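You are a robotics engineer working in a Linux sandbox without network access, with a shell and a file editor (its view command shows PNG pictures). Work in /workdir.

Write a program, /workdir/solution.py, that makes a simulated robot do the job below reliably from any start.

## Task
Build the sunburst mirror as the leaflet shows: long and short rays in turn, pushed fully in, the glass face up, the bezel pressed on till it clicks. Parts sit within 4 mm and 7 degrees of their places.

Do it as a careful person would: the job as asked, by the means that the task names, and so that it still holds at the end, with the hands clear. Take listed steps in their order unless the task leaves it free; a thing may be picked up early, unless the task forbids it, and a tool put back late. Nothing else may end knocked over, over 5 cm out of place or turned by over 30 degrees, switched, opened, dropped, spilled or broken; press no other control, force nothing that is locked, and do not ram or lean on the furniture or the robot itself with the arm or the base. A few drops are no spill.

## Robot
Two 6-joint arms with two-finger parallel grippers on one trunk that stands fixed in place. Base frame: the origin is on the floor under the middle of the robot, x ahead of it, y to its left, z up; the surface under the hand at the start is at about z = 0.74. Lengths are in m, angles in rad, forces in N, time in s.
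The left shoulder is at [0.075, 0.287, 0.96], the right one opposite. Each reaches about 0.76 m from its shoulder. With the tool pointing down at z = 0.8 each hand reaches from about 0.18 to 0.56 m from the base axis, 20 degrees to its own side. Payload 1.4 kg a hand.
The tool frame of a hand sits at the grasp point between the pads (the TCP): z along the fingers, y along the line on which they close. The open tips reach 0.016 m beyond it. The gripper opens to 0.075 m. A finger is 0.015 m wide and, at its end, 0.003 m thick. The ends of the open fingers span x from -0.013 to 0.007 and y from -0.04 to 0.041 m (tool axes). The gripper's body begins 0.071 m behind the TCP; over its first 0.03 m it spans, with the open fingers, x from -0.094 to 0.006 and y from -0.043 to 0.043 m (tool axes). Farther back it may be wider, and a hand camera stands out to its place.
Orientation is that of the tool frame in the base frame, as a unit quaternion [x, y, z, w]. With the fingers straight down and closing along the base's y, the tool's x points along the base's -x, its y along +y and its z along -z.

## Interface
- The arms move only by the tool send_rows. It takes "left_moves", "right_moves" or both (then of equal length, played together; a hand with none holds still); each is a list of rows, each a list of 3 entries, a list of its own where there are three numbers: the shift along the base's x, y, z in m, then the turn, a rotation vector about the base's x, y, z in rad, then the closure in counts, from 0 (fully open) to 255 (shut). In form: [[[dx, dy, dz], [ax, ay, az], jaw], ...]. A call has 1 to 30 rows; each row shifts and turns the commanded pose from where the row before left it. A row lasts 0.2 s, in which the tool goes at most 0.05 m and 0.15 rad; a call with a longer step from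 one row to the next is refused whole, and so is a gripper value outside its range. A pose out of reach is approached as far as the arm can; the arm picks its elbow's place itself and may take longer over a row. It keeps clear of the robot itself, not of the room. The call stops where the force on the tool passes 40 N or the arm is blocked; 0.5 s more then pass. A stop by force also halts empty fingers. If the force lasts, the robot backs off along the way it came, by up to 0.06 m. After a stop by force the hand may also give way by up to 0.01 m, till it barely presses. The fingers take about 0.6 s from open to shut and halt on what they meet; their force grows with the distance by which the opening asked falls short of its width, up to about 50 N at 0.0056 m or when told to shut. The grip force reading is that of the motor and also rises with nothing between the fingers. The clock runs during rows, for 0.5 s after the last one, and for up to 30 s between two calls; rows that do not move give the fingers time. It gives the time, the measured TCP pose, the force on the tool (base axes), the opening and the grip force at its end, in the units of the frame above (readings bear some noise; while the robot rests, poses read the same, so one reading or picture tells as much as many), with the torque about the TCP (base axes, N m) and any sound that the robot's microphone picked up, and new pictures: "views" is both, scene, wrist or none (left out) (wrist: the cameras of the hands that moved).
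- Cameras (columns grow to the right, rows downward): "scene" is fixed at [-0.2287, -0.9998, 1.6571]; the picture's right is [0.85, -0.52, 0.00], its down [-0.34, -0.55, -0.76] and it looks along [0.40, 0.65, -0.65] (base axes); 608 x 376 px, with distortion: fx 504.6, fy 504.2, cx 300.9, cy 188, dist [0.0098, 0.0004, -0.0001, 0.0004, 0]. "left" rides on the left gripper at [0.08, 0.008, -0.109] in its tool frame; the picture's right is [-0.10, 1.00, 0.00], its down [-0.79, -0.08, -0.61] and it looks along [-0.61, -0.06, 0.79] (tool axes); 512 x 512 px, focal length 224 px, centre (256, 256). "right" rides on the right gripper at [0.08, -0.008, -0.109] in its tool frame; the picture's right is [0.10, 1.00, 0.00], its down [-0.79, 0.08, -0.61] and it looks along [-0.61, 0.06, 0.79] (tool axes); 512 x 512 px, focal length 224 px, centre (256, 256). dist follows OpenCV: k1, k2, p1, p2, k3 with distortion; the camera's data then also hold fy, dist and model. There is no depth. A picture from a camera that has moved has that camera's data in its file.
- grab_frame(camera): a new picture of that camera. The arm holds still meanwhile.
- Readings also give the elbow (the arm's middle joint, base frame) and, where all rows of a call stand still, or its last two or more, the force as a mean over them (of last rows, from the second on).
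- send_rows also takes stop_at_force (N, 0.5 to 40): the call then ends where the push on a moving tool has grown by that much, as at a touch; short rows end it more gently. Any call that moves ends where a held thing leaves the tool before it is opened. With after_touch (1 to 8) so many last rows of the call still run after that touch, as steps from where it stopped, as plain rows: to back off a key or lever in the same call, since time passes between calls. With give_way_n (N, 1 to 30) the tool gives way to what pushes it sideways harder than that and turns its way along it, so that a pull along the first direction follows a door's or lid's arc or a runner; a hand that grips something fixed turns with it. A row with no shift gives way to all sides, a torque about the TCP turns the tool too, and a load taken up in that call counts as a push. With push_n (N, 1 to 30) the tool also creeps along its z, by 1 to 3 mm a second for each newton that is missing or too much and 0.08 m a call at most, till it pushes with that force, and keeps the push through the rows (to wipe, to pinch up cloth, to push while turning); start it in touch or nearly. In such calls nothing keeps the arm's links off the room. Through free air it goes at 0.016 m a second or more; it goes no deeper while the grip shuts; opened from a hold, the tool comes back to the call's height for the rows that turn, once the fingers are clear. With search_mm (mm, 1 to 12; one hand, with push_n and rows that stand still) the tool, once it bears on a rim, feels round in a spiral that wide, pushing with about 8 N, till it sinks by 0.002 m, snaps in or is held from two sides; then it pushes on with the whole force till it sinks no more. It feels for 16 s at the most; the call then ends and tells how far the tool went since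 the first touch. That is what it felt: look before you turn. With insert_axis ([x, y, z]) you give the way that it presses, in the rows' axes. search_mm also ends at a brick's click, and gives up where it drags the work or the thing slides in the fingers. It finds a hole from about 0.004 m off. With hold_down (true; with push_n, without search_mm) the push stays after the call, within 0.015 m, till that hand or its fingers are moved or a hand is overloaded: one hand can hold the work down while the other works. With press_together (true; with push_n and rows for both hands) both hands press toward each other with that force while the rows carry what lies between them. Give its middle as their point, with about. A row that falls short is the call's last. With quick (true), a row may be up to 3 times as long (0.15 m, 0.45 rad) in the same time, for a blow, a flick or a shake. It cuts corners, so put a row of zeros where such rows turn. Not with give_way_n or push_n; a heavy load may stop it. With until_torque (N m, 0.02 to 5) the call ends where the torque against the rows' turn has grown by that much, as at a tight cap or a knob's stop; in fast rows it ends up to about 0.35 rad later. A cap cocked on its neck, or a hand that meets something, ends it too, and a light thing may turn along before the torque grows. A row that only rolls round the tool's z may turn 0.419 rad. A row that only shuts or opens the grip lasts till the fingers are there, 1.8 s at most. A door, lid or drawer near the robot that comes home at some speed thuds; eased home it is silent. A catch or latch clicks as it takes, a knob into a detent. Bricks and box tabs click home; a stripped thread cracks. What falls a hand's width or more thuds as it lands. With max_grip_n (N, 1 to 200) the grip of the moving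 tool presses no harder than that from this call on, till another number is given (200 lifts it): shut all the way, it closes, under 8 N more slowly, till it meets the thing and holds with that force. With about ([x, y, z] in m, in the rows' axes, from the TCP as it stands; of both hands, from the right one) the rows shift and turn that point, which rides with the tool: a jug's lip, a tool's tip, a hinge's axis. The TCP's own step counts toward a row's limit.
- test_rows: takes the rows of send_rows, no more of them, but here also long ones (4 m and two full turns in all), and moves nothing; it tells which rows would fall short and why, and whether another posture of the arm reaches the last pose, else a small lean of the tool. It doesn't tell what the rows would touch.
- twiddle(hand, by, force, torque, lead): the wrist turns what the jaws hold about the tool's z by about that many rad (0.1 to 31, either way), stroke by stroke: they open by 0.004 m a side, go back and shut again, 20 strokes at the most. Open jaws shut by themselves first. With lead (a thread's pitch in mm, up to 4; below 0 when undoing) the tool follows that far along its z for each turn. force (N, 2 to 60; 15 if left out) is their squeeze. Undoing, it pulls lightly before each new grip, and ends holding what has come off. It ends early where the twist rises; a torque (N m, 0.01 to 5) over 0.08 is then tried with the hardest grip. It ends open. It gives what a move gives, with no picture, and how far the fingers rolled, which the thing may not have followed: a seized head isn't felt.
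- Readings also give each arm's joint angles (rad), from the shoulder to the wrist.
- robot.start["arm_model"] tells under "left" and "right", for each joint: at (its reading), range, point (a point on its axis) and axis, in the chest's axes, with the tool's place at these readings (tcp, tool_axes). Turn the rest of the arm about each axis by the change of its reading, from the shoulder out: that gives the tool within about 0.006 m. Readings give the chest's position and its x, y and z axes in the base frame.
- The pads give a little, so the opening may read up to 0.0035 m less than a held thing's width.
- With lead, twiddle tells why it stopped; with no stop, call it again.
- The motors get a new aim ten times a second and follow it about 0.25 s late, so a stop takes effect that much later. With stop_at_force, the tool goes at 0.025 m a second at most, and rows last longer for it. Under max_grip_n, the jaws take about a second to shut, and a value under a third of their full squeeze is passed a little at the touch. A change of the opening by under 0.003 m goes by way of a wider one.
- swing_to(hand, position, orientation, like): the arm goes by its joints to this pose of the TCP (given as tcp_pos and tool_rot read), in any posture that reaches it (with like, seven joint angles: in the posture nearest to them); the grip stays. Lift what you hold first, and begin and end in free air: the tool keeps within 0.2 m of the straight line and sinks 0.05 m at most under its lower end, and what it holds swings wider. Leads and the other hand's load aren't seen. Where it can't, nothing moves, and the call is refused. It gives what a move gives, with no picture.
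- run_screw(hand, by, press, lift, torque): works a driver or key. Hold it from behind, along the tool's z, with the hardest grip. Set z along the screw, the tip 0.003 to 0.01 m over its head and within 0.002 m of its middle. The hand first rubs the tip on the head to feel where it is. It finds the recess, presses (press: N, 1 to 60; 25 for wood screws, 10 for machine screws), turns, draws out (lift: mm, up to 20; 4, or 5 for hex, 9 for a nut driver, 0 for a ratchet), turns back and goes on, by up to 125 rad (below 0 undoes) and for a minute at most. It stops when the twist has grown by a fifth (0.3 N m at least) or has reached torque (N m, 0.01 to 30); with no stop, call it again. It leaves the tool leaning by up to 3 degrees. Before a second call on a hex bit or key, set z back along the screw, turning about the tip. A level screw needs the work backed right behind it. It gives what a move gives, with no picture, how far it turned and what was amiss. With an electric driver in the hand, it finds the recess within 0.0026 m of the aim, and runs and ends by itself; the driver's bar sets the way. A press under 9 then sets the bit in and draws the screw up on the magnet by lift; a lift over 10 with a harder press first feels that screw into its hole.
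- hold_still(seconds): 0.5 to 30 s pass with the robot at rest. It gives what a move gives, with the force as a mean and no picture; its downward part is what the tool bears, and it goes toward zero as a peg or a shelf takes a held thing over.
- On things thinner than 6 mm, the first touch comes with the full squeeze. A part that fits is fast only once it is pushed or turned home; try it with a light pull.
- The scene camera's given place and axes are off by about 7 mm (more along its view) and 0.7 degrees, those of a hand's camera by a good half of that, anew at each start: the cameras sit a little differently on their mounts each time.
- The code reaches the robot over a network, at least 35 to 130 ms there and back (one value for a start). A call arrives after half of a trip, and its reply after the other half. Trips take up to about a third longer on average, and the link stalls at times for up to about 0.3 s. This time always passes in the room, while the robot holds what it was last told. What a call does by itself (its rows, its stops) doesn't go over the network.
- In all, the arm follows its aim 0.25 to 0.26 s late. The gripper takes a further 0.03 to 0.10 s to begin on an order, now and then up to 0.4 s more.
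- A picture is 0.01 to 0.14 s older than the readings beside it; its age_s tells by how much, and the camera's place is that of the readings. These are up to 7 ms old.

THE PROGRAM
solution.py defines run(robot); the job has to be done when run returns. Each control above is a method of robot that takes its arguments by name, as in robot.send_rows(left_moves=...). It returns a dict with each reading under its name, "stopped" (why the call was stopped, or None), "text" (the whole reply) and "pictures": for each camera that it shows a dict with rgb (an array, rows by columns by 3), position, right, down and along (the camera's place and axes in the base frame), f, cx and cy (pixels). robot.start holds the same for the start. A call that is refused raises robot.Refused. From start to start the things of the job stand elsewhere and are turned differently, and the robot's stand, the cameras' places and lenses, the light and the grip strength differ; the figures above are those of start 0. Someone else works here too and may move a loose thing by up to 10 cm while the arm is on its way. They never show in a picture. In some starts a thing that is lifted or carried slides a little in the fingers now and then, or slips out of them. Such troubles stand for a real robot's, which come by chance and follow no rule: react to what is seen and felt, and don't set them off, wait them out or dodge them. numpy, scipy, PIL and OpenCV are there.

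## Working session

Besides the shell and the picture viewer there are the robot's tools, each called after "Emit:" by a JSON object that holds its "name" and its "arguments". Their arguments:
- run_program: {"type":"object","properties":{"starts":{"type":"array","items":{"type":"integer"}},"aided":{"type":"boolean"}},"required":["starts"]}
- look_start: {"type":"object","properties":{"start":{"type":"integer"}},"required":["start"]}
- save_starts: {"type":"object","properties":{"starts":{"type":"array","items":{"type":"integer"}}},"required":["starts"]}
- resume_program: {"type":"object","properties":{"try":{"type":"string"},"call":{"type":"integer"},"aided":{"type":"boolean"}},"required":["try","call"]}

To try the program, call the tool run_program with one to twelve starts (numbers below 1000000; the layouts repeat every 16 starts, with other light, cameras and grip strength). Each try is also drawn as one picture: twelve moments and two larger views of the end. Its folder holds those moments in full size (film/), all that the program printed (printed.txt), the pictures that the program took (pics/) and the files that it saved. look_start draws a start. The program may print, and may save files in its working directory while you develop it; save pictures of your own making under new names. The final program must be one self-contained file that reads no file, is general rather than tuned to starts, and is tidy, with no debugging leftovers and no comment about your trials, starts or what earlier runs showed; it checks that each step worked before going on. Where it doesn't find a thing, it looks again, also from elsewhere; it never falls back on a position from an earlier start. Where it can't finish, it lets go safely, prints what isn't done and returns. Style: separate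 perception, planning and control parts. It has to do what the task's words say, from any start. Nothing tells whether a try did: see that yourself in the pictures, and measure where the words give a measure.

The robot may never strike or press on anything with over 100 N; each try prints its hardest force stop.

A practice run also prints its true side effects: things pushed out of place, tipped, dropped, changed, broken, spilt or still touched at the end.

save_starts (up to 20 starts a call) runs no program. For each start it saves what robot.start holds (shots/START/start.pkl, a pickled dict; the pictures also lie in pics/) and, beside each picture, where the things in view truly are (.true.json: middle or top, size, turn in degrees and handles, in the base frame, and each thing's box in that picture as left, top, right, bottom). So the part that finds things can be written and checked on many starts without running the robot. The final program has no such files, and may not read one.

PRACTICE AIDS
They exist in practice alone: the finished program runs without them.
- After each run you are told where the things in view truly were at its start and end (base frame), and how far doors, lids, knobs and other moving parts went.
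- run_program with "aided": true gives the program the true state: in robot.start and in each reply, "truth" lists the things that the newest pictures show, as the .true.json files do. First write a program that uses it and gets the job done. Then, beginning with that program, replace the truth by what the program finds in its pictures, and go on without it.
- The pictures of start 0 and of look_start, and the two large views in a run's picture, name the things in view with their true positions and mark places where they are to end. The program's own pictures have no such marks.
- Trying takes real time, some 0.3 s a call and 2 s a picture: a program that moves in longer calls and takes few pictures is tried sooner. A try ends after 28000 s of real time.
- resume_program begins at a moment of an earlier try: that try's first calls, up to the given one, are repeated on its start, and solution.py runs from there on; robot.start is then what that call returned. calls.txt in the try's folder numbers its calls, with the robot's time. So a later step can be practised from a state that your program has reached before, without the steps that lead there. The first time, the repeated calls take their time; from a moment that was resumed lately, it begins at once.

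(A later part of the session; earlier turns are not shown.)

```bash
cd /workdir; cat src/p3_control.py; sed -n 1,210p src/p4_job.py
```

```text
# ======================================================================================
# Control
# ======================================================================================

class Friction:
    """How far each motor's aim has to lead its joint: a bias that drifts, plus the drag against
    the way it moves. A Kalman filter follows both from where the joints come to rest."""

    SCATTER = np.array([0.001, 0.003, 0.003, 0.005, 0.003, 0.003])
    DRIFT = np.diag([0.0006, 0.0001]) ** 2

    def __init__(self):
        self.terms = np.array([[0, -0.0045, -0.004, 0, 0, 0], [0.01, 0.018, 0.014, 0.0105, 0.014, 0.014]]).T
        self.doubts = np.tile(np.diag([0.004, 0.003]) ** 2, (6, 1, 1))

    def lead(self, angles, direction):
        load = np.array([0, 0.014 * np.sin(angles[1]), 0, 0, 0, 0])
        return self.terms[:, 0] + direction * (self.terms[:, 1] + load)

    def learn(self, miss, direction, telling):
        self.doubts += self.DRIFT
        for joint in np.flatnonzero(telling):
            seen = np.array([1, direction[joint]])
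            gain = self.doubts[joint] @ seen / (seen @ self.doubts[joint] @ seen + self.SCATTER[joint] ** 2)
            self.terms[joint] += gain * np.clip(miss[joint], -0.008, 0.008)
            self.doubts[joint] -= np.outer(gain, seen @ self.doubts[joint])


class Arm:
    """Drives the soft, sticky joints of one arm, and works its gripper and its camera."""

    WRIST_LAG = np.array([0, 0, 0, 0.09, 0.09, 0.09]) / ROW_SECONDS
    STIFFNESS = np.array([80.0, 80.0, 80.0, 10.0, 10.0, 10.0])
    PLAY = np.array([0.006, 0.002, 0, 0.003, 0.004, 0.004])
    LEAST_STEP, LONG_STEP = 0.002, 0.015

    def __init__(self, robot, side):
        self.robot, self.side, self.sign = robot, side, SIDES[side]
        self.chain, self.friction = Chain(robot.start, side), Friction()
        self.aim = self.angles = self.chain.zero
        self.opening, self.heard = FULL_OPENING, ""
        self.offset = np.zeros(6)  # from where the joints put the hand to where the last picture did
        self.held, self.in_hand = None, None
        picture = robot.start["pictures"][side]
        axes = Rotation.from_matrix(np.transpose([picture["right"], picture["down"], picture["along"]]))
        self.mount, self.tint = inverse(self.chain.hand) @ pose(picture["position"], axes.as_rotvec()), None
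        self._read(robot.start)

    @property
    def hand(self):
        return twisted(self.chain.forward(self.angles), self.offset)

    def _read(self, reply):
        self.reply = reply
        motors = np.array(reply[self.side + "_joint angles"])[Chain.JOINTS]
        self.angles = np.clip(self.angles, motors - self.PLAY / 2, motors + self.PLAY / 2)
        self.width = reply[self.side + "_grip_width"]
        self.heard += str(reply.get("heard", ""))
        if self.held:
            self.held.pose = self.hand @ self.in_hand

    def _tool(self, angles):
        return self.chain.nominal(angles)[0] @ inverse(HAND_IN_TOOL)

    def _send(self, aims, **options):
        """Sends the motors through these aims, one row each unless a step is too long."""
        jaw = float(np.clip(255 * (1 - self.opening / FULL_OPENING), 0, 255))
        rows = []
        for aim in np.clip(aims, self.chain.low + 0.04, self.chain.high - 0.04):
            step = twist_between(self._tool(self.aim), self._tool(aim))
            count = int(max(length(step[:3]) / 0.049, length(step[3:]) / 0.148)) + 1
            rows += [[(step[:3] / count).tolist(), (step[3:] / count).tolist(), jaw]] * count
            self.aim = aim
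        for first in range(0, len(rows), 30):
            self._read(self.robot.send_rows(**{self.side + "_moves": rows[first:first + 30]}, **options))
            trouble = self.reply["stopped"] or next((key for key in self.reply if "out of reach" in key), None)
            if trouble:
                self._rest_here()
                raise Failure(f"the {self.side} arm stopped: {trouble}")

    def _rest_here(self):
        """A stop leaves the aim unknown; this sets it to where the arm is."""
        self.aim = np.clip(self.angles, self.chain.low + 0.05, self.chain.high - 0.05)
        self.friction = Friction()
        tool = self._tool(self.aim)
        with suppress(self.robot.Refused):
            self._read(self.robot.swing_to(hand=self.side, position=tool[:3, 3].tolist(),
                                           orientation=Rotation.from_matrix(tool[:3, :3]).as_quat().tolist(),
                                           like=self.reply[self.side + "_joint angles"]))

    def follow(self, path, force=(0, 0, 0), free=False):
        """Moves through joint goals, one per row, pushing with this force (N) at the fingertips.
        Only moves that end in free air teach the friction."""
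        aims, direction, turned_at = [], np.zeros(6), self.angles
        for goal, coming in zip([self.angles, *path], [*path, path[-1]]):
            turned_at = np.where(direction * (coming - goal) < 0, goal, turned_at)
            direction = np.clip(direction + (coming - goal) / self.LEAST_STEP, -1, 1)
            pushing = self.chain.jacobian(goal)[:3].T @ force / self.STIFFNESS
            aims.append(goal + self.WRIST_LAG * (coming - goal) + self.friction.lead(goal, direction) + pushing)
        self.angles = turned_at
        self._send(aims + aims[-1:] * 2)
        miss = path[-1] - self.angles
        telling = ((path[-1] - turned_at) * direction > self.LONG_STEP) | (miss * np.trunc(direction) > 0.003)
        self.friction.learn(miss, direction, free & telling)

    def move(self, *hands, speed=0.16, pivot=WRIST_IN_HAND, force=(0, 0, 0), free=True):
        """Takes the hand along straight lines through these poses, with a short halt at each."""
        path = [self.angles]
        corners = transform(self.in_hand, np.concatenate(self.held.solids)) if self.held else np.zeros((1, 3))
        for hand in hands:
            leg = straight_path(self.chain, path[-1], twisted(hand, -self.offset), speed, pivot, corners)
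            path += [*leg, leg[-1]]
        self.follow(path[1:], force, free)

    def trim(self, held, goal, tolerance):
        """Brings a frame that rides on the hand within a tolerance, in the goal's axes, of that goal.
        Returns whether that took a move."""
        weights = np.kron(np.eye(2), goal[:3, :3].T) / np.array(tolerance)[:, None]
        for moves in range(3):
            miss = weights @ twist_between(self.hand @ held, goal)
            motion = weights @ motion_of(self.chain.jacobian(self.angles), self.hand, held)
            step = trimming_step(motion, miss, Friction.SCATTER)
            if np.abs(miss).max() < 1 or not step.any():
                return moves > 0
            self.follow([self.angles + step / 2, self.angles + step], free=True)
        return True

    def feel(self, held, places):
        """Leads a point that rides on the hand through nearby places by the three joints that stick least."""
        motion = motion_of(self.chain.jacobian(self.angles), self.hand, held)[:3] * (1, 0, 0, 0, 1, 1)
        self.follow(self.angles + (places - (self.hand @ held)[:3, 3]) @ np.linalg.pinv(motion).T)

    def set_jaws(self, opening):
        self.opening = min(opening, FULL_OPENING)
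        self._send([self.aim] * 2)

    def picture(self):
        self._send([self.aim], views="wrist")
        return self.reply["pictures"][self.side]

    def view(self):
        picture = self.picture()
        return View(picture, self.hand, self.mount, self.tint, self.width)

    def adopt(self, hand):
        """Takes the hand to be at this pose, whatever the joints say."""
        self.offset = twist_between(self.chain.forward(self.angles), hand)
        self._read(self.reply)


class Hands:
    """What the two arms can do with the parts. One works at a time while the other rests aside."""

    def __init__(self, robot):
        self.arms = {side: Arm(robot, side) for side in SIDES}
        self.arm = self.arms["left"]
        self.scene = Scene()
        chains = {side: arm.chain for side, arm in self.arms.items()}
        self.planner = Planner(self.scene, chains, robot.start["chest position"])
        self.view = None

    def use(self, side):
        if side != self.arm.side:
            self.rest()
            self.arm = self.arms[side]
        return self.arm

    def heard_click(self):
        return any(sound in arm.heard for arm in self.arms.values() for sound in ("snap", "click"))

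    def rest(self):
        self.travel(stance(self.arm.sign, *REST))

    def rise(self):
        """Takes the hand, with what it holds, up and clear of the parts."""
        arm, hand = self.arm, self.arm.hand
        base = arm.held.pose[2, 3] if arm.held else hand[2, 3]
        lack = TABLE_Z + self.planner.hover - base
        if lack > 0.015 and not arm.held:
            arm.move(backed_off(hand, lack), speed=0.07)
        elif lack > 0.015:
            low, shift = raised(hand, 0.017), self.planner.way_out(arm.held) * (base < TABLE_Z + 0.015)
            way = [low, pose((*shift, 0)) @ low] if shift.any() else []
            arm.move(*way, pose((*shift, lack)) @ hand, speed=0.07)

    def travel(self, goal, opening=None):
        self.rise()
        self.arm.opening = self.arm.opening if opening is None else opening
        self.arm.move(*self.planner.route(self.arm.hand, goal))

    def look(self, afresh=True):
        """Brings the hand, what it holds and the scene up to date, and returns the parts in view.
        After a small move it can build on the last look instead of starting afresh."""
        arm = self.arm
        if afresh:
            arm.adopt(arm.chain.forward(arm.angles))
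        view = self.view = arm.view()
        seen = self.scene.observe(view, levelling(0.002, 0.006 if afresh else 0.002), arm.held)
        arm.adopt(view.hand)
        if arm.held:
            self._check_grip()
            view = view.without([self.scene.hub] if arm.held.pose[2, 3] < TABLE_Z + 0.018 else [])
            view.edges(arm.held, 3)
            if afresh or arm.held.support < 0.55:
                view.fit([arm.held], SLIPPING, reaches=(12, 6, 3, 2))
                arm.in_hand = inverse(view.hand) @ arm.held.pose
        return seen

    def find(self, part, afresh=True):
        if part not in self.look(afresh):
            self.scene.doubt(part)
            raise Failure(f"the {NAMES[part.kind]} is not where it was")

    def line_up(self, point, goal, tolerance):
        """Looks and trims until a frame on the held part is at a pose in the hub's frame."""
        for _ in range(3):
            self.find(self.scene.hub, afresh=False)
            if not self.arm.trim(self.arm.in_hand @ point, self.scene.hub.pose @ goal, tolerance):
                return

    def _check_grip(self):
        kind = self.arm.held.kind
        if not -0.003 < self.arm.width - GRIP_WIDTH[kind] < 0.006:
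            raise Failure(f"the {NAMES[kind]} is not in the fingers as it should be")

    def reach(self, part, grasp):
        """Brings the open fingers round a part."""
        for _ in range(3):
            expected = part.pose @ grasp
            self.travel(backed_off(expected), max(OPENING[part.kind], 0.05))
            self.find(part)
            change = twist_between(expected, part.pose @ grasp)
            if length(change[3:]) > 0.4 or length(change[:3]) > 0.03:
                break
            if length(change[:3]) < 0.015:
                self.arm.opening = OPENING[part.kind]
                self.arm.move(backed_off(part.pose @ grasp, 0.024), speed=0.08)
                self.arm.trim(np.eye(4), backed_off(part.pose @ grasp, 0.024), (0.003, 0.002, 0.006, 0.04, 0.04, 0.04))
                self.arm.move(part.pose @ grasp, speed=0.05, free=False)
                return
        raise Failure(f"the {NAMES[part.kind]} has moved")

    def grip(self, part):
        arm = self.arm
        arm.set_jaws(0)
        arm.held, arm.in_hand = part, inverse(arm.hand) @ part.pose
        self._check_grip()

    def release(self, gap=0.012):
        self.arm.held = None
        self.arm.set_jaws(self.arm.width + gap)

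    def take(self, part, move):
        if move.side is None:
            raise Failure(f"no arm can move the {NAMES[part.kind]}")
        self.use(move.side)
        self.planner.misses.append(part.pose @ move.grasp)
        self.reach(part, move.grasp)
        self.grip(part)
        self.planner.misses.pop()

    def carry_over(self, target):
        """Takes the held part to above a pose and looks at both."""
        self.travel(raised(target, TABLE_Z + HOVER - target[2, 3]) @ inverse(self.arm.in_hand))
        return self.look()

    def set_down(self, target):
        arm, part = self.arm, self.arm.held
        hand = target @ inverse(arm.in_hand)
        arm.move(raised(hand, np.clip(arm.hand[2, 3] - hand[2, 3], 0.004, 0.024)), speed=0.08)
        arm.move(raised(hand, -0.002), speed=0.05, free=False)
        self.release()
        part.pose = Part.lying(part.kind, part.xy, part.yaw).pose

    def park(self, part):
        """Moves a part out of the work area."""
        move = self.planner.parking_move(part)
        self.take(part, move)
        self.scene.detach(part)
        self.carry_over(move.target)
        self.set_down(move.target)

    def slide_hub(self, turn, favoured):
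        """Slides the hub by its collar to the work spot, turning it on the way."""
        hub = self.scene.hub
        target = level_pose(self.planner.spot, 0, hub.yaw + turn)
        self.take(hub, self.planner.move(hub, {side: ([target], [side != favoured]) for side in SIDES}))
        arm, self.arm.held = self.arm, None
        height = arm.hand[2, 3] - TABLE_Z
        end = target @ inverse(arm.in_hand)
        arm.move(raised(end, TABLE_Z + height - end[2, 3]), speed=0.07, pivot=np.zeros(3), force=(0, 0, 1), free=False)
        reached = arm.hand @ arm.in_hand
        self.scene.place_hub(level_pose(reached[:2, 3], 0, yaw_of(reached)))
        self.release()
        self.rise()
        self.find(hub)

    def let_go(self):
        """Leaves whatever the hand holds on a safe place and draws the hand back."""
        arm, part = self.arm, self.arm.held
        if part and arm.width > 0.006 and part.pose[2, 3] > TABLE_Z + 0.018:
            targets, costs = self.planner.parking(part)
            hands = targets @ inverse(arm.in_hand)
            target = self.planner.best_pose(hands, OPENING[part.kind], [part], [arm.side], costs)[1] @ arm.in_hand
            self.travel(raised(target, HOVER) @ inverse(arm.in_hand))
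            self.set_down(target)
        elif part in self.scene.loose and arm.width > 0.006:
            in_socket = part.kind in BLADE and length(part.pose[:2, 3] - self.scene.hub.xy) < HUB_RADIUS + TENON + 0.004
            self.set_down(Part.lying(part.kind, part.xy + 0.028 * in_socket * heading(part.yaw), part.yaw).pose)
        elif part or arm.opening == 0:
            self.scene.doubt(part)
            self.release()
        self.rise()


# ======================================================================================
# The job
# ======================================================================================

class Builder:
    """The steps of the leaflet."""

    ATTEMPTS = 7
    HOME, NEARLY_HOME = 0.0012, 0.003
    FEELING_HEIGHTS = [(-0.0009, -0.0015), (-0.0009, 0.0002), (-0.002, 0.001)]

    def __init__(self, robot):
        self.hands = Hands(robot)
        self.scene, self.planner = self.hands.scene, self.hands.planner
        self.start_pictures = robot.start["pictures"]
        self.given_up = 0  # how many parts the last search left unfound
        self.clicked = self.checked = False

    def build(self):
        self.survey()
        self.persist(self.study_hub)
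        self.fit_rays()
        self.persist(self.fit_mirror)
        self.persist(self.fit_bezel)
        self.home_rays((0.002, 0.0025, 0.003))

    def persist(self, step, *arguments):
        """Repeats a step, after freeing the hand and a fresh look, until it works."""
        for attempt in range(self.ATTEMPTS):
            try:
                if attempt:
                    self.recover()
                return step(*arguments)
            except Failure:
                if attempt == self.ATTEMPTS - 1:
                    raise

    def recover(self):
        hands = self.hands
        hands.let_go()
        with suppress(Failure):
            hands.travel(backed_off(hands.arm.hand, max(TABLE_Z + 0.11 - hands.arm.hand[2, 3], 0)), FULL_OPENING)
        hands.look()
```

```bash
cd /workdir; sed -n 210,520p src/p4_job.py; cat dev/wrap.py dev/mk.py dev/f
```

```text
        hands.look()
        if self.scene.missing() > self.given_up:
            self.look_around()

    def survey(self):
        """Looks over the table with both hands, and learns their errors from the same pictures."""
        shots = []
        for arm in self.hands.arms.values():
            arm.move(stance(arm.sign, *REST))
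        for arm in self.hands.arms.values():
            pictures, postures = [], []
            for place in SURVEY:
                arm.move(stance(arm.sign, *place))
                pictures.append(arm.picture())
                postures.append(arm.angles)
            arm.tint = table_tint(pictures)
            arm.mount = find_mount(pictures, arm.mount, arm.tint)
            for picture, angles in zip(pictures + [self.start_pictures[arm.side]], postures + [arm.chain.zero]):
                view = View(picture, arm.chain.forward(angles), arm.mount, arm.tint, FULL_OPENING)
                shots.append((arm.chain, angles, view, level_roughly(view)))
        calibrate(shots)
        distances = {part: length(part.centre - view.camera[:3, 3]) for *_, view, found in shots for part in found}
        for part in sorted(distances, key=distances.get):
            self.scene.note(part, close=False)
        for *_, view, found in shots:
            self.scene.space.add(view, found)
        self.planner.choose_spot()

    def look_around(self):
        """Looks from one place after another until no part is missing."""
        hands = self.hands
        sides = sorted(SIDES, key=lambda side: side != hands.arm.side)
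        for side, place in [*product(sides, SEARCH), *product(sides[::-1], SURVEY)]:
            hands.travel(stance(hands.use(side).sign, *place), FULL_OPENING)
            seen = hands.look()
            self.scene.space.add(hands.view, seen)
            if not self.scene.missing():
                break
        self.given_up = self.scene.missing()

    def search(self, kind):
        """Looks around if parts have gone missing. Returns those of this kind that are not yet fitted."""
        def wanted():
            return [part for part in self.scene.parts() if part.kind == kind and part not in self.scene.fitted.values()]

        self.given_up = min(self.given_up, self.scene.missing())
        if self.scene.missing() > self.given_up or not wanted():
            self.look_around()
        if not wanted():
            raise Failure(f"no {NAMES[kind]} can be found")
        return wanted()

    def study_hub(self):
        """Finds the sockets from the side and learns the grain, by which they are known from above."""
        hands, hub = self.hands, self.search("hub")[0]
        last = None
        for aside, height, lean in ((0.155, 0.14, 0.68), (0.135, 0.155, 0.55), (0.18, 0.14, 0.7), (0.16, 0.17, 0.5)):
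            views = [viewpoint(hub.xy, azimuth, aside, height, lean, hands.arm.mount) for azimuth in np.arange(-1.6, 1.7, 0.2)]
            side, hand = self.planner.best_pose(views, FULL_OPENING)
            hands.use(side)
            hands.travel(hand, FULL_OPENING)
            hands.find(hub)
            turn, plainness = socket_turn(hands.view, hub)
            if plainness > 0.04:
                if last is not None and abs(turn) < 0.02:
                    self.scene.place_hub(hub.pose @ pose(turn=(0, 0, turn / 2)))
                    self.scene.grain.learn(hands.view, hub)
                    return
                turn += SOCKET_STEP * round((self.scene.grain.axis(hands.view, hub) - turn) / SOCKET_STEP)
                self.scene.place_hub(hub.pose @ pose(turn=(0, 0, turn)))
                last = turn
        raise Failure("the sockets of the hub cannot be made out")

    def clear_work_area(self):
        for _ in range(2 * SOCKETS):
            if not self.planner.in_the_way():
                return
            self.persist(self.park_one)

    def park_one(self):
        for part in self.planner.in_the_way()[:1]:
            self.hands.park(part)

    def fit_rays(self):
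        """Fills the empty sockets, the long rays first."""
        for _ in range(3):
            for kind in sorted(ray_kind(number) for number in range(SOCKETS) if number not in self.scene.fitted):
                self.persist(self.fit_ray, kind)
            self.home_rays((0.0015, 0.0023, 0.003))
            if len(self.scene.rays()) == SOCKETS:
                return
        raise Failure("the rays do not stay in")

    def fit_ray(self, kind):
        hands, scene, planner = self.hands, self.scene, self.planner
        self.search(kind)
        self.clear_work_area()
        ray = planner.next_ray(self.search(kind), hands.arm.side)
        side = self.feeding_side(ray)
        number = self.present_socket(kind, side)
        hands.take(ray, planner.move(ray, {side: ([lane(scene.socket(number))], [0])}))
        hands.carry_over(lane(scene.socket(number)))
        for heights in self.FEELING_HEIGHTS:
            self.lay_in_lane(ray, number)
            self.grip_level(ray)
            if any(self.enter_socket(ray, number, height) for height in heights) and self.push_home(ray, number):
                hands.release()
                return scene.attach(ray, number)
        self.lay_in_lane(ray, number)
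        raise Failure("a ray does not find its socket")

    def feeding_side(self, ray):
        """The arm that is to feed a ray. One that is awkward to take straight to a lane is first laid nearer."""
        move = self.planner.feeding_move(ray, self.hands.arm.side)
        if move.cost > 1.5 and move.cost >= 1 + self.planner.parking_move(ray).cost:
            self.hands.park(ray)
            move = self.planner.feeding_move(ray, self.hands.arm.side)
        return move.side or self.hands.arm.side

    def present_socket(self, kind, side):
        """Turns an empty socket to an arm's lane and returns its number."""
        for _ in range(5):
            number, turn = self.planner.next_socket(kind, side)
            if abs(turn) < np.radians(9) and length(self.scene.hub.xy - self.planner.spot) < 0.014:
                return number
            self.hands.slide_hub(np.clip(turn, -1.7, 1.7), side)
        raise Failure("the hub does not follow the hand")

    def check_lane(self, ray, number):
        miss = twist_between(ray.pose, lane(self.scene.socket(number)))
        if length(miss[:2]) > 0.025 or abs(miss[5]) > 0.25:
            raise Failure("the hub has moved")

    def lay_in_lane(self, ray, number):
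        self.check_lane(ray, number)
        self.hands.set_down(lane(self.scene.socket(number)))

    def grip_level(self, ray):
        """Takes a ray anew as it lies in the lane, so that the table gives its height and level."""
        hands, arm = self.hands, self.hands.arm
        miss = twist_between(arm.hand, ray.pose @ RAY_GRIP)
        if length(miss[:3]) > 0.005 or length(miss[3:]) > 0.06:
            hands.reach(ray, RAY_GRIP)
        hands.grip(ray)
        hands.find(self.scene.hub)
        ray.pose = Part.lying(ray.kind, ray.xy, ray.yaw).pose
        hands.view.fit([ray])
        arm.in_hand = inverse(arm.hand) @ ray.pose

    def enter_socket(self, ray, number, height):
        """Lifts the held ray and feels up the hub's side with its tenon. Returns whether that slips in."""
        hands, scene, arm = self.hands, self.scene, self.hands.arm
        self.check_lane(ray, number)
        end, start = pose((-TENON, 0, 0)), socket_in_hub(number) @ pose((0.004, 0, height), (0, -0.01, 0))
        arm.move(scene.hub.pose @ start @ inverse(arm.in_hand @ end), speed=0.03)
        hands.line_up(end, start, (0.0035, 0.001, 0.0008, 0.04, 0.025, 0.025))
        socket = scene.socket(number)
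        for path in feeling_paths(height):
            arm.feel(arm.in_hand @ end, transform(socket, path))
            hands.find(scene.hub, afresh=False)
            if scene.gap(ray, number) < TENON - 0.0035:
                return True
        return False

    def push_home(self, ray, number):
        """Pushes the held ray in until its shoulder shoves the hub along. Returns whether it got there."""
        hands, scene, arm = self.hands, self.scene, self.hands.arm
        for height in (0, -0.0008, 0.0008):
            arm.move(scene.socket(number) @ pose((-0.005, 0, height)) @ inverse(arm.in_hand), speed=0.025, free=False)
            hands.find(scene.hub, afresh=False)
            if not self.HOME < scene.gap(ray, number) < 0.012:
                break
        return scene.gap(ray, number) < self.NEARLY_HOME

    def home_rays(self, allowed_gaps):
        """Pushes in again the rays that have worked loose, round by round, until none is seen to stand off."""
        self.checked = False
        for allowed in allowed_gaps:
            standing_off = [number for number, gap in self.persist(self.inspect_rays).items() if gap > allowed]
            if not standing_off:
                self.checked = True
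                return
            for number in sorted(standing_off, key=lambda number: -self.hands.arm.sign * self.scene.socket(number)[1, 3]):
                with suppress(Failure):
                    self.reseat_ray(number)
                self.hands.let_go()

    def inspect_rays(self):
        """Measures from above how far each ray stands off its socket."""
        hands, scene = self.hands, self.scene
        gaps = {number: [] for number in scene.rays()}
        first, second = sorted(SIDES, key=lambda side: side != hands.arm.side)
        swings, leans = np.mgrid[-0.3:0.31:0.15, -0.35:0.01:0.07].reshape(2, -1)
        for side, azimuth in ((first, 0.7), (first, -1.2), (second, -1.2), (second, 0.7), (second, -0.3)):
            arm = hands.use(side)
            views = [viewpoint(scene.hub.xy, arm.sign * azimuth + swing, 0.01, 0.235, lean, arm.mount)
                     for swing, lean in zip(swings, leans)]
            with suppress(Failure):
                hands.travel(self.planner.best_pose(views, FULL_OPENING, sides=[side], bias=3 * leans + swings ** 2)[1], FULL_OPENING)
            hands.find(scene.hub)
            for number, gap in scene.measure_rays(hands.view).items():
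                gaps[number].append(gap)
            if all(len(gaps[number]) > 1 for number in scene.rays()):
                break
        return {number: np.median(gaps[number] or [np.inf]) for number in scene.rays()}

    def reseat_ray(self, number):
        ray, hands = self.scene.fitted[number], self.hands
        offers = {side: ([self.scene.socket(number)], [0.3 * (side != hands.arm.side)]) for side in SIDES}
        hands.take(ray, self.planner.move(ray, offers))
        self.push_home(ray, number)
        hands.release()
        self.scene.attach(ray, number)

    def stack(self, kind, heights):
        """Fetches a round part and lowers it on to the middle of the hub, lining it up at these heights."""
        hands, scene = self.hands, self.scene
        part = self.search(kind)[-1]
        seats = [level_pose(scene.hub.xy, HUB_TOP, part.yaw + turn) for turn in np.arange(-3, 3, 0.5)]
        move = self.planner.move(part, dict.fromkeys(SIDES, (seats, np.zeros(len(seats)))))
        hands.take(part, move)
        hands.carry_over(move.target)
        arm, tolerance = hands.arm, (0.0007, 0.0007, 0.0012, 0.025, 0.025, 0.06)
        seat = pose((0, 0, HUB_TOP), (0, 0, yaw_of(move.target) - scene.hub.yaw))
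        arm.move(scene.hub.pose @ raised(seat, heights[0] + 0.002) @ inverse(arm.in_hand), speed=0.04)
        for height in heights:
            hands.line_up(np.eye(4), raised(seat, height), tolerance)
        arm.trim(arm.in_hand, scene.hub.pose @ raised(seat, 0.001), tolerance)
        hands.release(0.006)
        scene.attach(part, kind)

    def fit_mirror(self):
        if "mirror" not in self.scene.fitted:
            self.stack("mirror", [0.006])
        self.settle_mirror()

    def settle_mirror(self):
        """Jogs the mirror between loose fingers, two ways, so that it drops from the collar's rim into it."""
        hands, hub, mirror = self.hands, self.scene.hub, self.scene.fitted["mirror"]
        arm = hands.arm
        azimuth = np.arctan2(*(hub.xy - arm.chain.shoulder)[::-1])
        for turn in (-0.8, 0.8):
            hands.reach(mirror, pose((0, 0, 0.006), (0, 0, azimuth + turn - mirror.yaw)))
            arm.set_jaws(2 * MIRROR_RADIUS + 0.003)
            middle = level_pose(hub.xy, HUB_TOP + 0.006, azimuth + turn)
            arm.move(*[middle @ pose((0, aside, 0)) for aside in (0.006, -0.006, 0)], speed=0.02, free=False)
            arm.set_jaws(FULL_OPENING)

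    def fit_bezel(self):
        """Puts the bezel on and presses it. If it does not click, it comes off again and the mirror is settled anew."""
        if "bezel" not in self.scene.fitted:
            for arm in self.hands.arms.values():
                arm.heard = ""
            self.stack("bezel", [0.018, 0.008])
        self.clicked = any(self.press_bezel(turn) for turn in (-0.7, 0.8))
        if not self.clicked:
            self.hands.park(self.scene.fitted["bezel"])
            self.settle_mirror()
            raise Failure("the bezel does not click")

    def press_bezel(self, turn):
        """Presses on two sides of the bezel, harder and harder. Returns whether it has clicked."""
        hands, hub, arm = self.hands, self.scene.hub, self.hands.arm
        yaw = np.arctan2(*(hub.xy - arm.chain.shoulder)[::-1]) + turn * arm.sign
        hands.travel(level_pose(hub.xy, self.planner.hover, yaw), 0.066)
        hands.find(hub)
        top = level_pose(hub.xy, HUB_TOP + BEZEL_TOP, yaw)
        arm.move(raised(top, 0.012), top, speed=0.04, free=False)
        for force in (8, 15, 22, 29):
            arm.follow([arm.angles], force=(0, 0, -force))
            if hands.heard_click():
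                break
        arm.move(raised(arm.hand, 0.04), speed=0.05)
        return hands.heard_click()

    def undone(self):
        rays = SOCKETS - len(self.scene.rays())
        steps = {f"fitting {rays} of the rays": rays, "checking that the rays are fully in": not self.checked,
                 "laying the mirror in": "mirror" not in self.scene.fitted, "pressing the bezel on": not self.clicked}
        return [step for step, open_ in steps.items() if open_]


def run(robot):
    builder = Builder(robot)
    try:
        builder.build()
    except (Failure, robot.Refused) as failure:
        print(f"Stopped: {failure}.")
    for step in (builder.hands.let_go, builder.hands.rest):
        with suppress(Failure, robot.Refused):
            step()
    print("Not done: " + "; ".join(builder.undone()) + "." if builder.undone() else "The sunburst mirror is built.")


# ---------------------------------------------------------------- development logging
import pickle as _pk, io as _io, traceback as _tb, time as _time, zlib as _z, base64 as _b64
_KIND={'mirror hub':'hub','long gold ray':'long','short teal ray':'short','round mirror':'mirror','gold bezel':'bezel'}
class _D: real=[0,0]; n=0; t=0; truth=[]; depth=0; lines=[]; snaps=[]; B=None; last=None; hub=None; big={}; widths={}
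def _log(*a): _D.lines.append('%4d %5.0f '%(_D.n,_D.t)+' '*_D.depth+' '.join(str(x) for x in a))
def _mm(v,d=1): return '['+' '.join('%.*f'%(d,x*1000) for x in np.ravel(v))+']'
class _Proxy:
    def __init__(s,r): s.r=r; s.start=r.start; s.Refused=r.Refused
    def __getattr__(s,k):
        def call(**kw):
            if _D.n>_LIMIT: raise RuntimeError('call limit')
            t0=_time.time(); r=getattr(s.r,k)(**kw); _D.real[bool(r.get('pictures'))]+=_time.time()-t0; _D.n+=1; _D.t=r.get('time_s',_D.t)
            if r.get('pictures'): _D.truth=r.get('truth') or []
            if r.get('heard'): _log('HEARD',r['heard'])
            if r.get('stopped'): _log('STOPPED',r['stopped'])
            return r
        return call
class _P(_pk.Pickler):
    deep=False
    def persistent_id(s,o):
        if isinstance(o,type) and globals().get(o.__name__) is o and o.__module__==Part.__module__: return 'C'+o.__name__
        if isinstance(o,_Proxy): return 'robot'
        if isinstance(o,View) or (isinstance(o,dict) and 'scene' in o and 'left' in o): return 'none'
        if not s.deep and isinstance(o,(FreeSpace,Grain)): _D.big[type(o).__name__]=o; return 'B'+type(o).__name__
def _dumps(o,deep=False):
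    b=_io.BytesIO();p=_P(b,4);p.deep=deep;p.dump(o);return b.getvalue()
def _loads(b,robot=None,big=None):
    u=_pk.Unpickler(_io.BytesIO(b))
    class U(_pk.Unpickler):
        def persistent_load(s,k): return robot if k=='robot' else None if k=='none' else globals()[k[1:]] if k[0]=='C' else big[k[1:]]
    return U(_io.BytesIO(b)).load()
def _show(a):
    if isinstance(a,Part): return '%s@%s/%.0f'%(a.kind,_mm(a.xy,0),np.degrees(a.yaw))
    if isinstance(a,Move): return '%s c%.1f %s ->%s/%.0f'%(a.side,a.cost,_show(a.grasp),_mm(a.target[:2,3],0),np.degrees(yaw_of(a.target))) if a.side else 'none'
    if isinstance(a,np.ndarray) and a.shape==(4,4): return _mm(a[:3,3],0)+str(np.degrees(Rotation.from_matrix(a[:3,:3]).as_euler('ZXY')).round().astype(int))
    if isinstance(a,dict): return _mm(list(a.values()))
    if isinstance(a,float): return '%.3f'%a
    return getattr(a,'__name__',str(a))
def _trace(cls,*names):
    for name in names:
        def make(f,name):
            def g(self,*a,**k):
                if cls is Builder: _D.snaps.append((name,_D.n,_dumps(_D.B),None,None))
                _log(name,*map(_show,a)); _D.depth+=1
                try:
                    r=f(self,*a,**k)
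                    if r is not None and name not in('search','carry_over'): _log('=',_show(r))
                    return r
                except Failure as e:
                    if e is not _D.last: _log('FAILURE',e,'w=%.1f'%(_D.B.hands.arm.width*1000)); _D.last=e
                    raise
                finally: _D.depth-=1
            g.__name__=name
            return g
        if hasattr(cls,name): setattr(cls,name,make(getattr(cls,name),name))
def _true(p,gate=.04):
    c=[t for t in _D.truth if _KIND.get(t['name'])==p.kind and 'centre' in t and length(t['centre'][:2]-p.xy)<gate]
    return min(c,key=lambda t:length(t['centre'][:2]-p.xy)) if c else None
def _install():
    _trace(Builder,*[n for n in vars(Builder) if callable(getattr(Builder,n)) and n not in('__init__','persist','undone','build','park_one','clear_work_area','feeding_side')])
    _trace(Hands,*[n for n in vars(Hands) if callable(getattr(Hands,n)) and n[0]!='_' and n not in('use','rise','travel','look','find','release','grip','line_up','heard_click')])
    look,trim,picture=Hands.look,Arm.trim,Arm.picture
    def picture2(self):
        p=picture(self); keep=self.reply; self.reply={k:v for k,v in keep.items() if k not in('pictures','text','truth')}
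        for a in _D.B.hands.arms.values(): a.reply={k:v for k,v in a.reply.items() if k not in('pictures','text','truth')}
        _D.snaps.append(('look',_D.n,_dumps(_D.B),_D.truth,getattr(_D,'args',None))); return p
    def look2(self,*a,**k):
        _D.args=(a,k); ih=self.arm.in_hand; t=_time.process_time(); hub=self.scene.hub; before=hub.pose if hub else None
        seen=look(self,*a,**k); arm=self.arm; hub=self.scene.hub; o=arm.offset
        s='look %s z%.1f off(%.1f %.1f %.1f) w%.1f n%d'%(arm.side[0],(arm.hand[2,3]-TABLE_Z)*1e3,o[2]*1e3,*np.degrees(o[3:5]),arm.width*1e3,len([p for p in seen if p in self.scene.loose]))
        if self.scene.missing() or len(self.scene.parts())!=15: s+=' PARTS%d'%len(self.scene.parts())
        th=_true(hub,.2) if hub else None
        if hub in seen and before is not None:
            s+=' hubmove%s/%.1f'%(_mm(hub.xy-before[:2,3]),np.degrees(wrap(hub.yaw-yaw_of(before))))
            if th: s+=' err%s/%.1f'%(_mm(hub.xy-th['centre'][:2],0),np.degrees(wrap(hub.yaw-np.radians(th['yaw']),np.pi)))
        if arm.held:
            p=arm.held; tp=_true(p)
            s+=' sup%.2f slid%s'%(p.support,_mm((inverse(ih)@arm.in_hand)[:3,3]))
            if hub in seen and length(p.xy-hub.xy)<.16:
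                if p.kind in BLADE:
                    n=int(round(wrap(np.arctan2(*(p.xy-hub.xy)[::-1])-hub.yaw)/SOCKET_STEP))%12
                    rel=inverse(self.scene.socket(n))@p.pose; s+=' end%s%s'%(_mm(transform(rel,(-TENON,0,0))),_mm(np.degrees(Rotation.from_matrix(rel[:3,:3]).as_rotvec())/1e3))
                    if tp and th: s+=' gap%.1f/T%.1f'%(rel[0,3]*1e3,(length(np.subtract(tp['centre'],th['centre'])[:2])-HUB_RADIUS-(BLADE[p.kind]-TENON)/2)*1e3)
                else:
                    s+=' rel%s'%_mm(p.xy-hub.xy)
                    if tp and th: s+='/T%s'%_mm(np.subtract(tp['centre'],th['centre'])[:2],0)
            if tp: s+=' heldz%.1f/T%.0f tilt%.0f'%((p.centre[2]-TABLE_Z)*1e3,(tp['centre'][2]-TABLE_Z-(0 if p.kind in BLADE else tp['size'][2]/2))*1e3,tp['tilt'])
        _log(s); return seen
    def trim2(self,held,goal,tol):
        n=_D.n; r=trim(self,held,goal,tol); m=np.kron(np.eye(2),goal[:3,:3].T)@twist_between(self.hand@held,goal)
        _log('trim x%d'%(_D.n-n),_mm(m[:3]),_mm(np.degrees(m[3:])/1e3)); return r
    Hands.look,Arm.trim,Arm.picture=look2,trim2,picture2
    init=Builder.__init__
    def init2(self,robot):
        _D.B=self
        if _RESUME:
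            n,b,big=_pk.loads(_z.decompress(_b64.b85decode(_RESUME))); _D.n=n
            self.__dict__.update(_loads(b,robot,_loads(big)).__dict__)
            Builder.survey=Builder.study_hub=lambda s:None
        else: init(self,robot)
    Builder.__init__=init2
_run=run
def run(robot):
    _install()
    try: _run(_Proxy(robot))
    except Exception as e: print('limit' if 'call limit' in str(e) else _tb.format_exc()[-900:])
    finally:
        open('log.txt','w').write('\n'.join(_D.lines)+'\n'); _pk.dump((_D.snaps,_dumps(_D.big,True)),open('snaps.pkl','wb'))
        print('real',np.round(_D.real),'calls',_D.n,'failures',sum('FAILURE' in l for l in _D.lines))
_LIMIT=1500
_RESUME=None
"""python3 dev/mk.py [limit] [run call] -> solution.py with logging"""
import sys,glob,pickle,zlib,base64
s=''.join(open(f).read() for f in sorted(glob.glob('/workdir/src/p*.py')))+open('/workdir/dev/wrap.py').read()
if sys.argv[1:]: s+='_LIMIT=%s\n'%sys.argv[1]
if sys.argv[2:]:
    snaps,big=pickle.load(open('/workdir/runs/%s/snaps.pkl'%sys.argv[2],'rb'))
    n=int(sys.argv[3]);b=[x for x in snaps if x[1]==n and x[0]!='look'][0][2]
    s+='_RESUME=%r\n'%base64.b85encode(zlib.compress(pickle.dumps((n,b,big))))
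open('/workdir/solution.py','w').write(s);compile(s,'s','exec')
#!/bin/bash
for d in /workdir/runs/$1*; do echo "== $(basename $d) enter $(grep -c enter_socket $d/log.txt) miss $(grep -c '= False' $d/log.txt)"; grep "FAILURE\|STOPPED\|HEARD\|inspect_rays\|reseat\|fit_mirror\|fit_bezel\|look_around" $d/log.txt | sed 's/  */ /g; s/FAILURE the //; s/ as it should be//' | cut -d' ' -f2,4- | cut -c1-90 | paste -sd'|'; done
```

```bash
cd /workdir; python3 dev/mk.py 1300 && python3 -m pyflakes solution.py 2>&1 | head
```

```text
python3.13: No module named pyflakes
```

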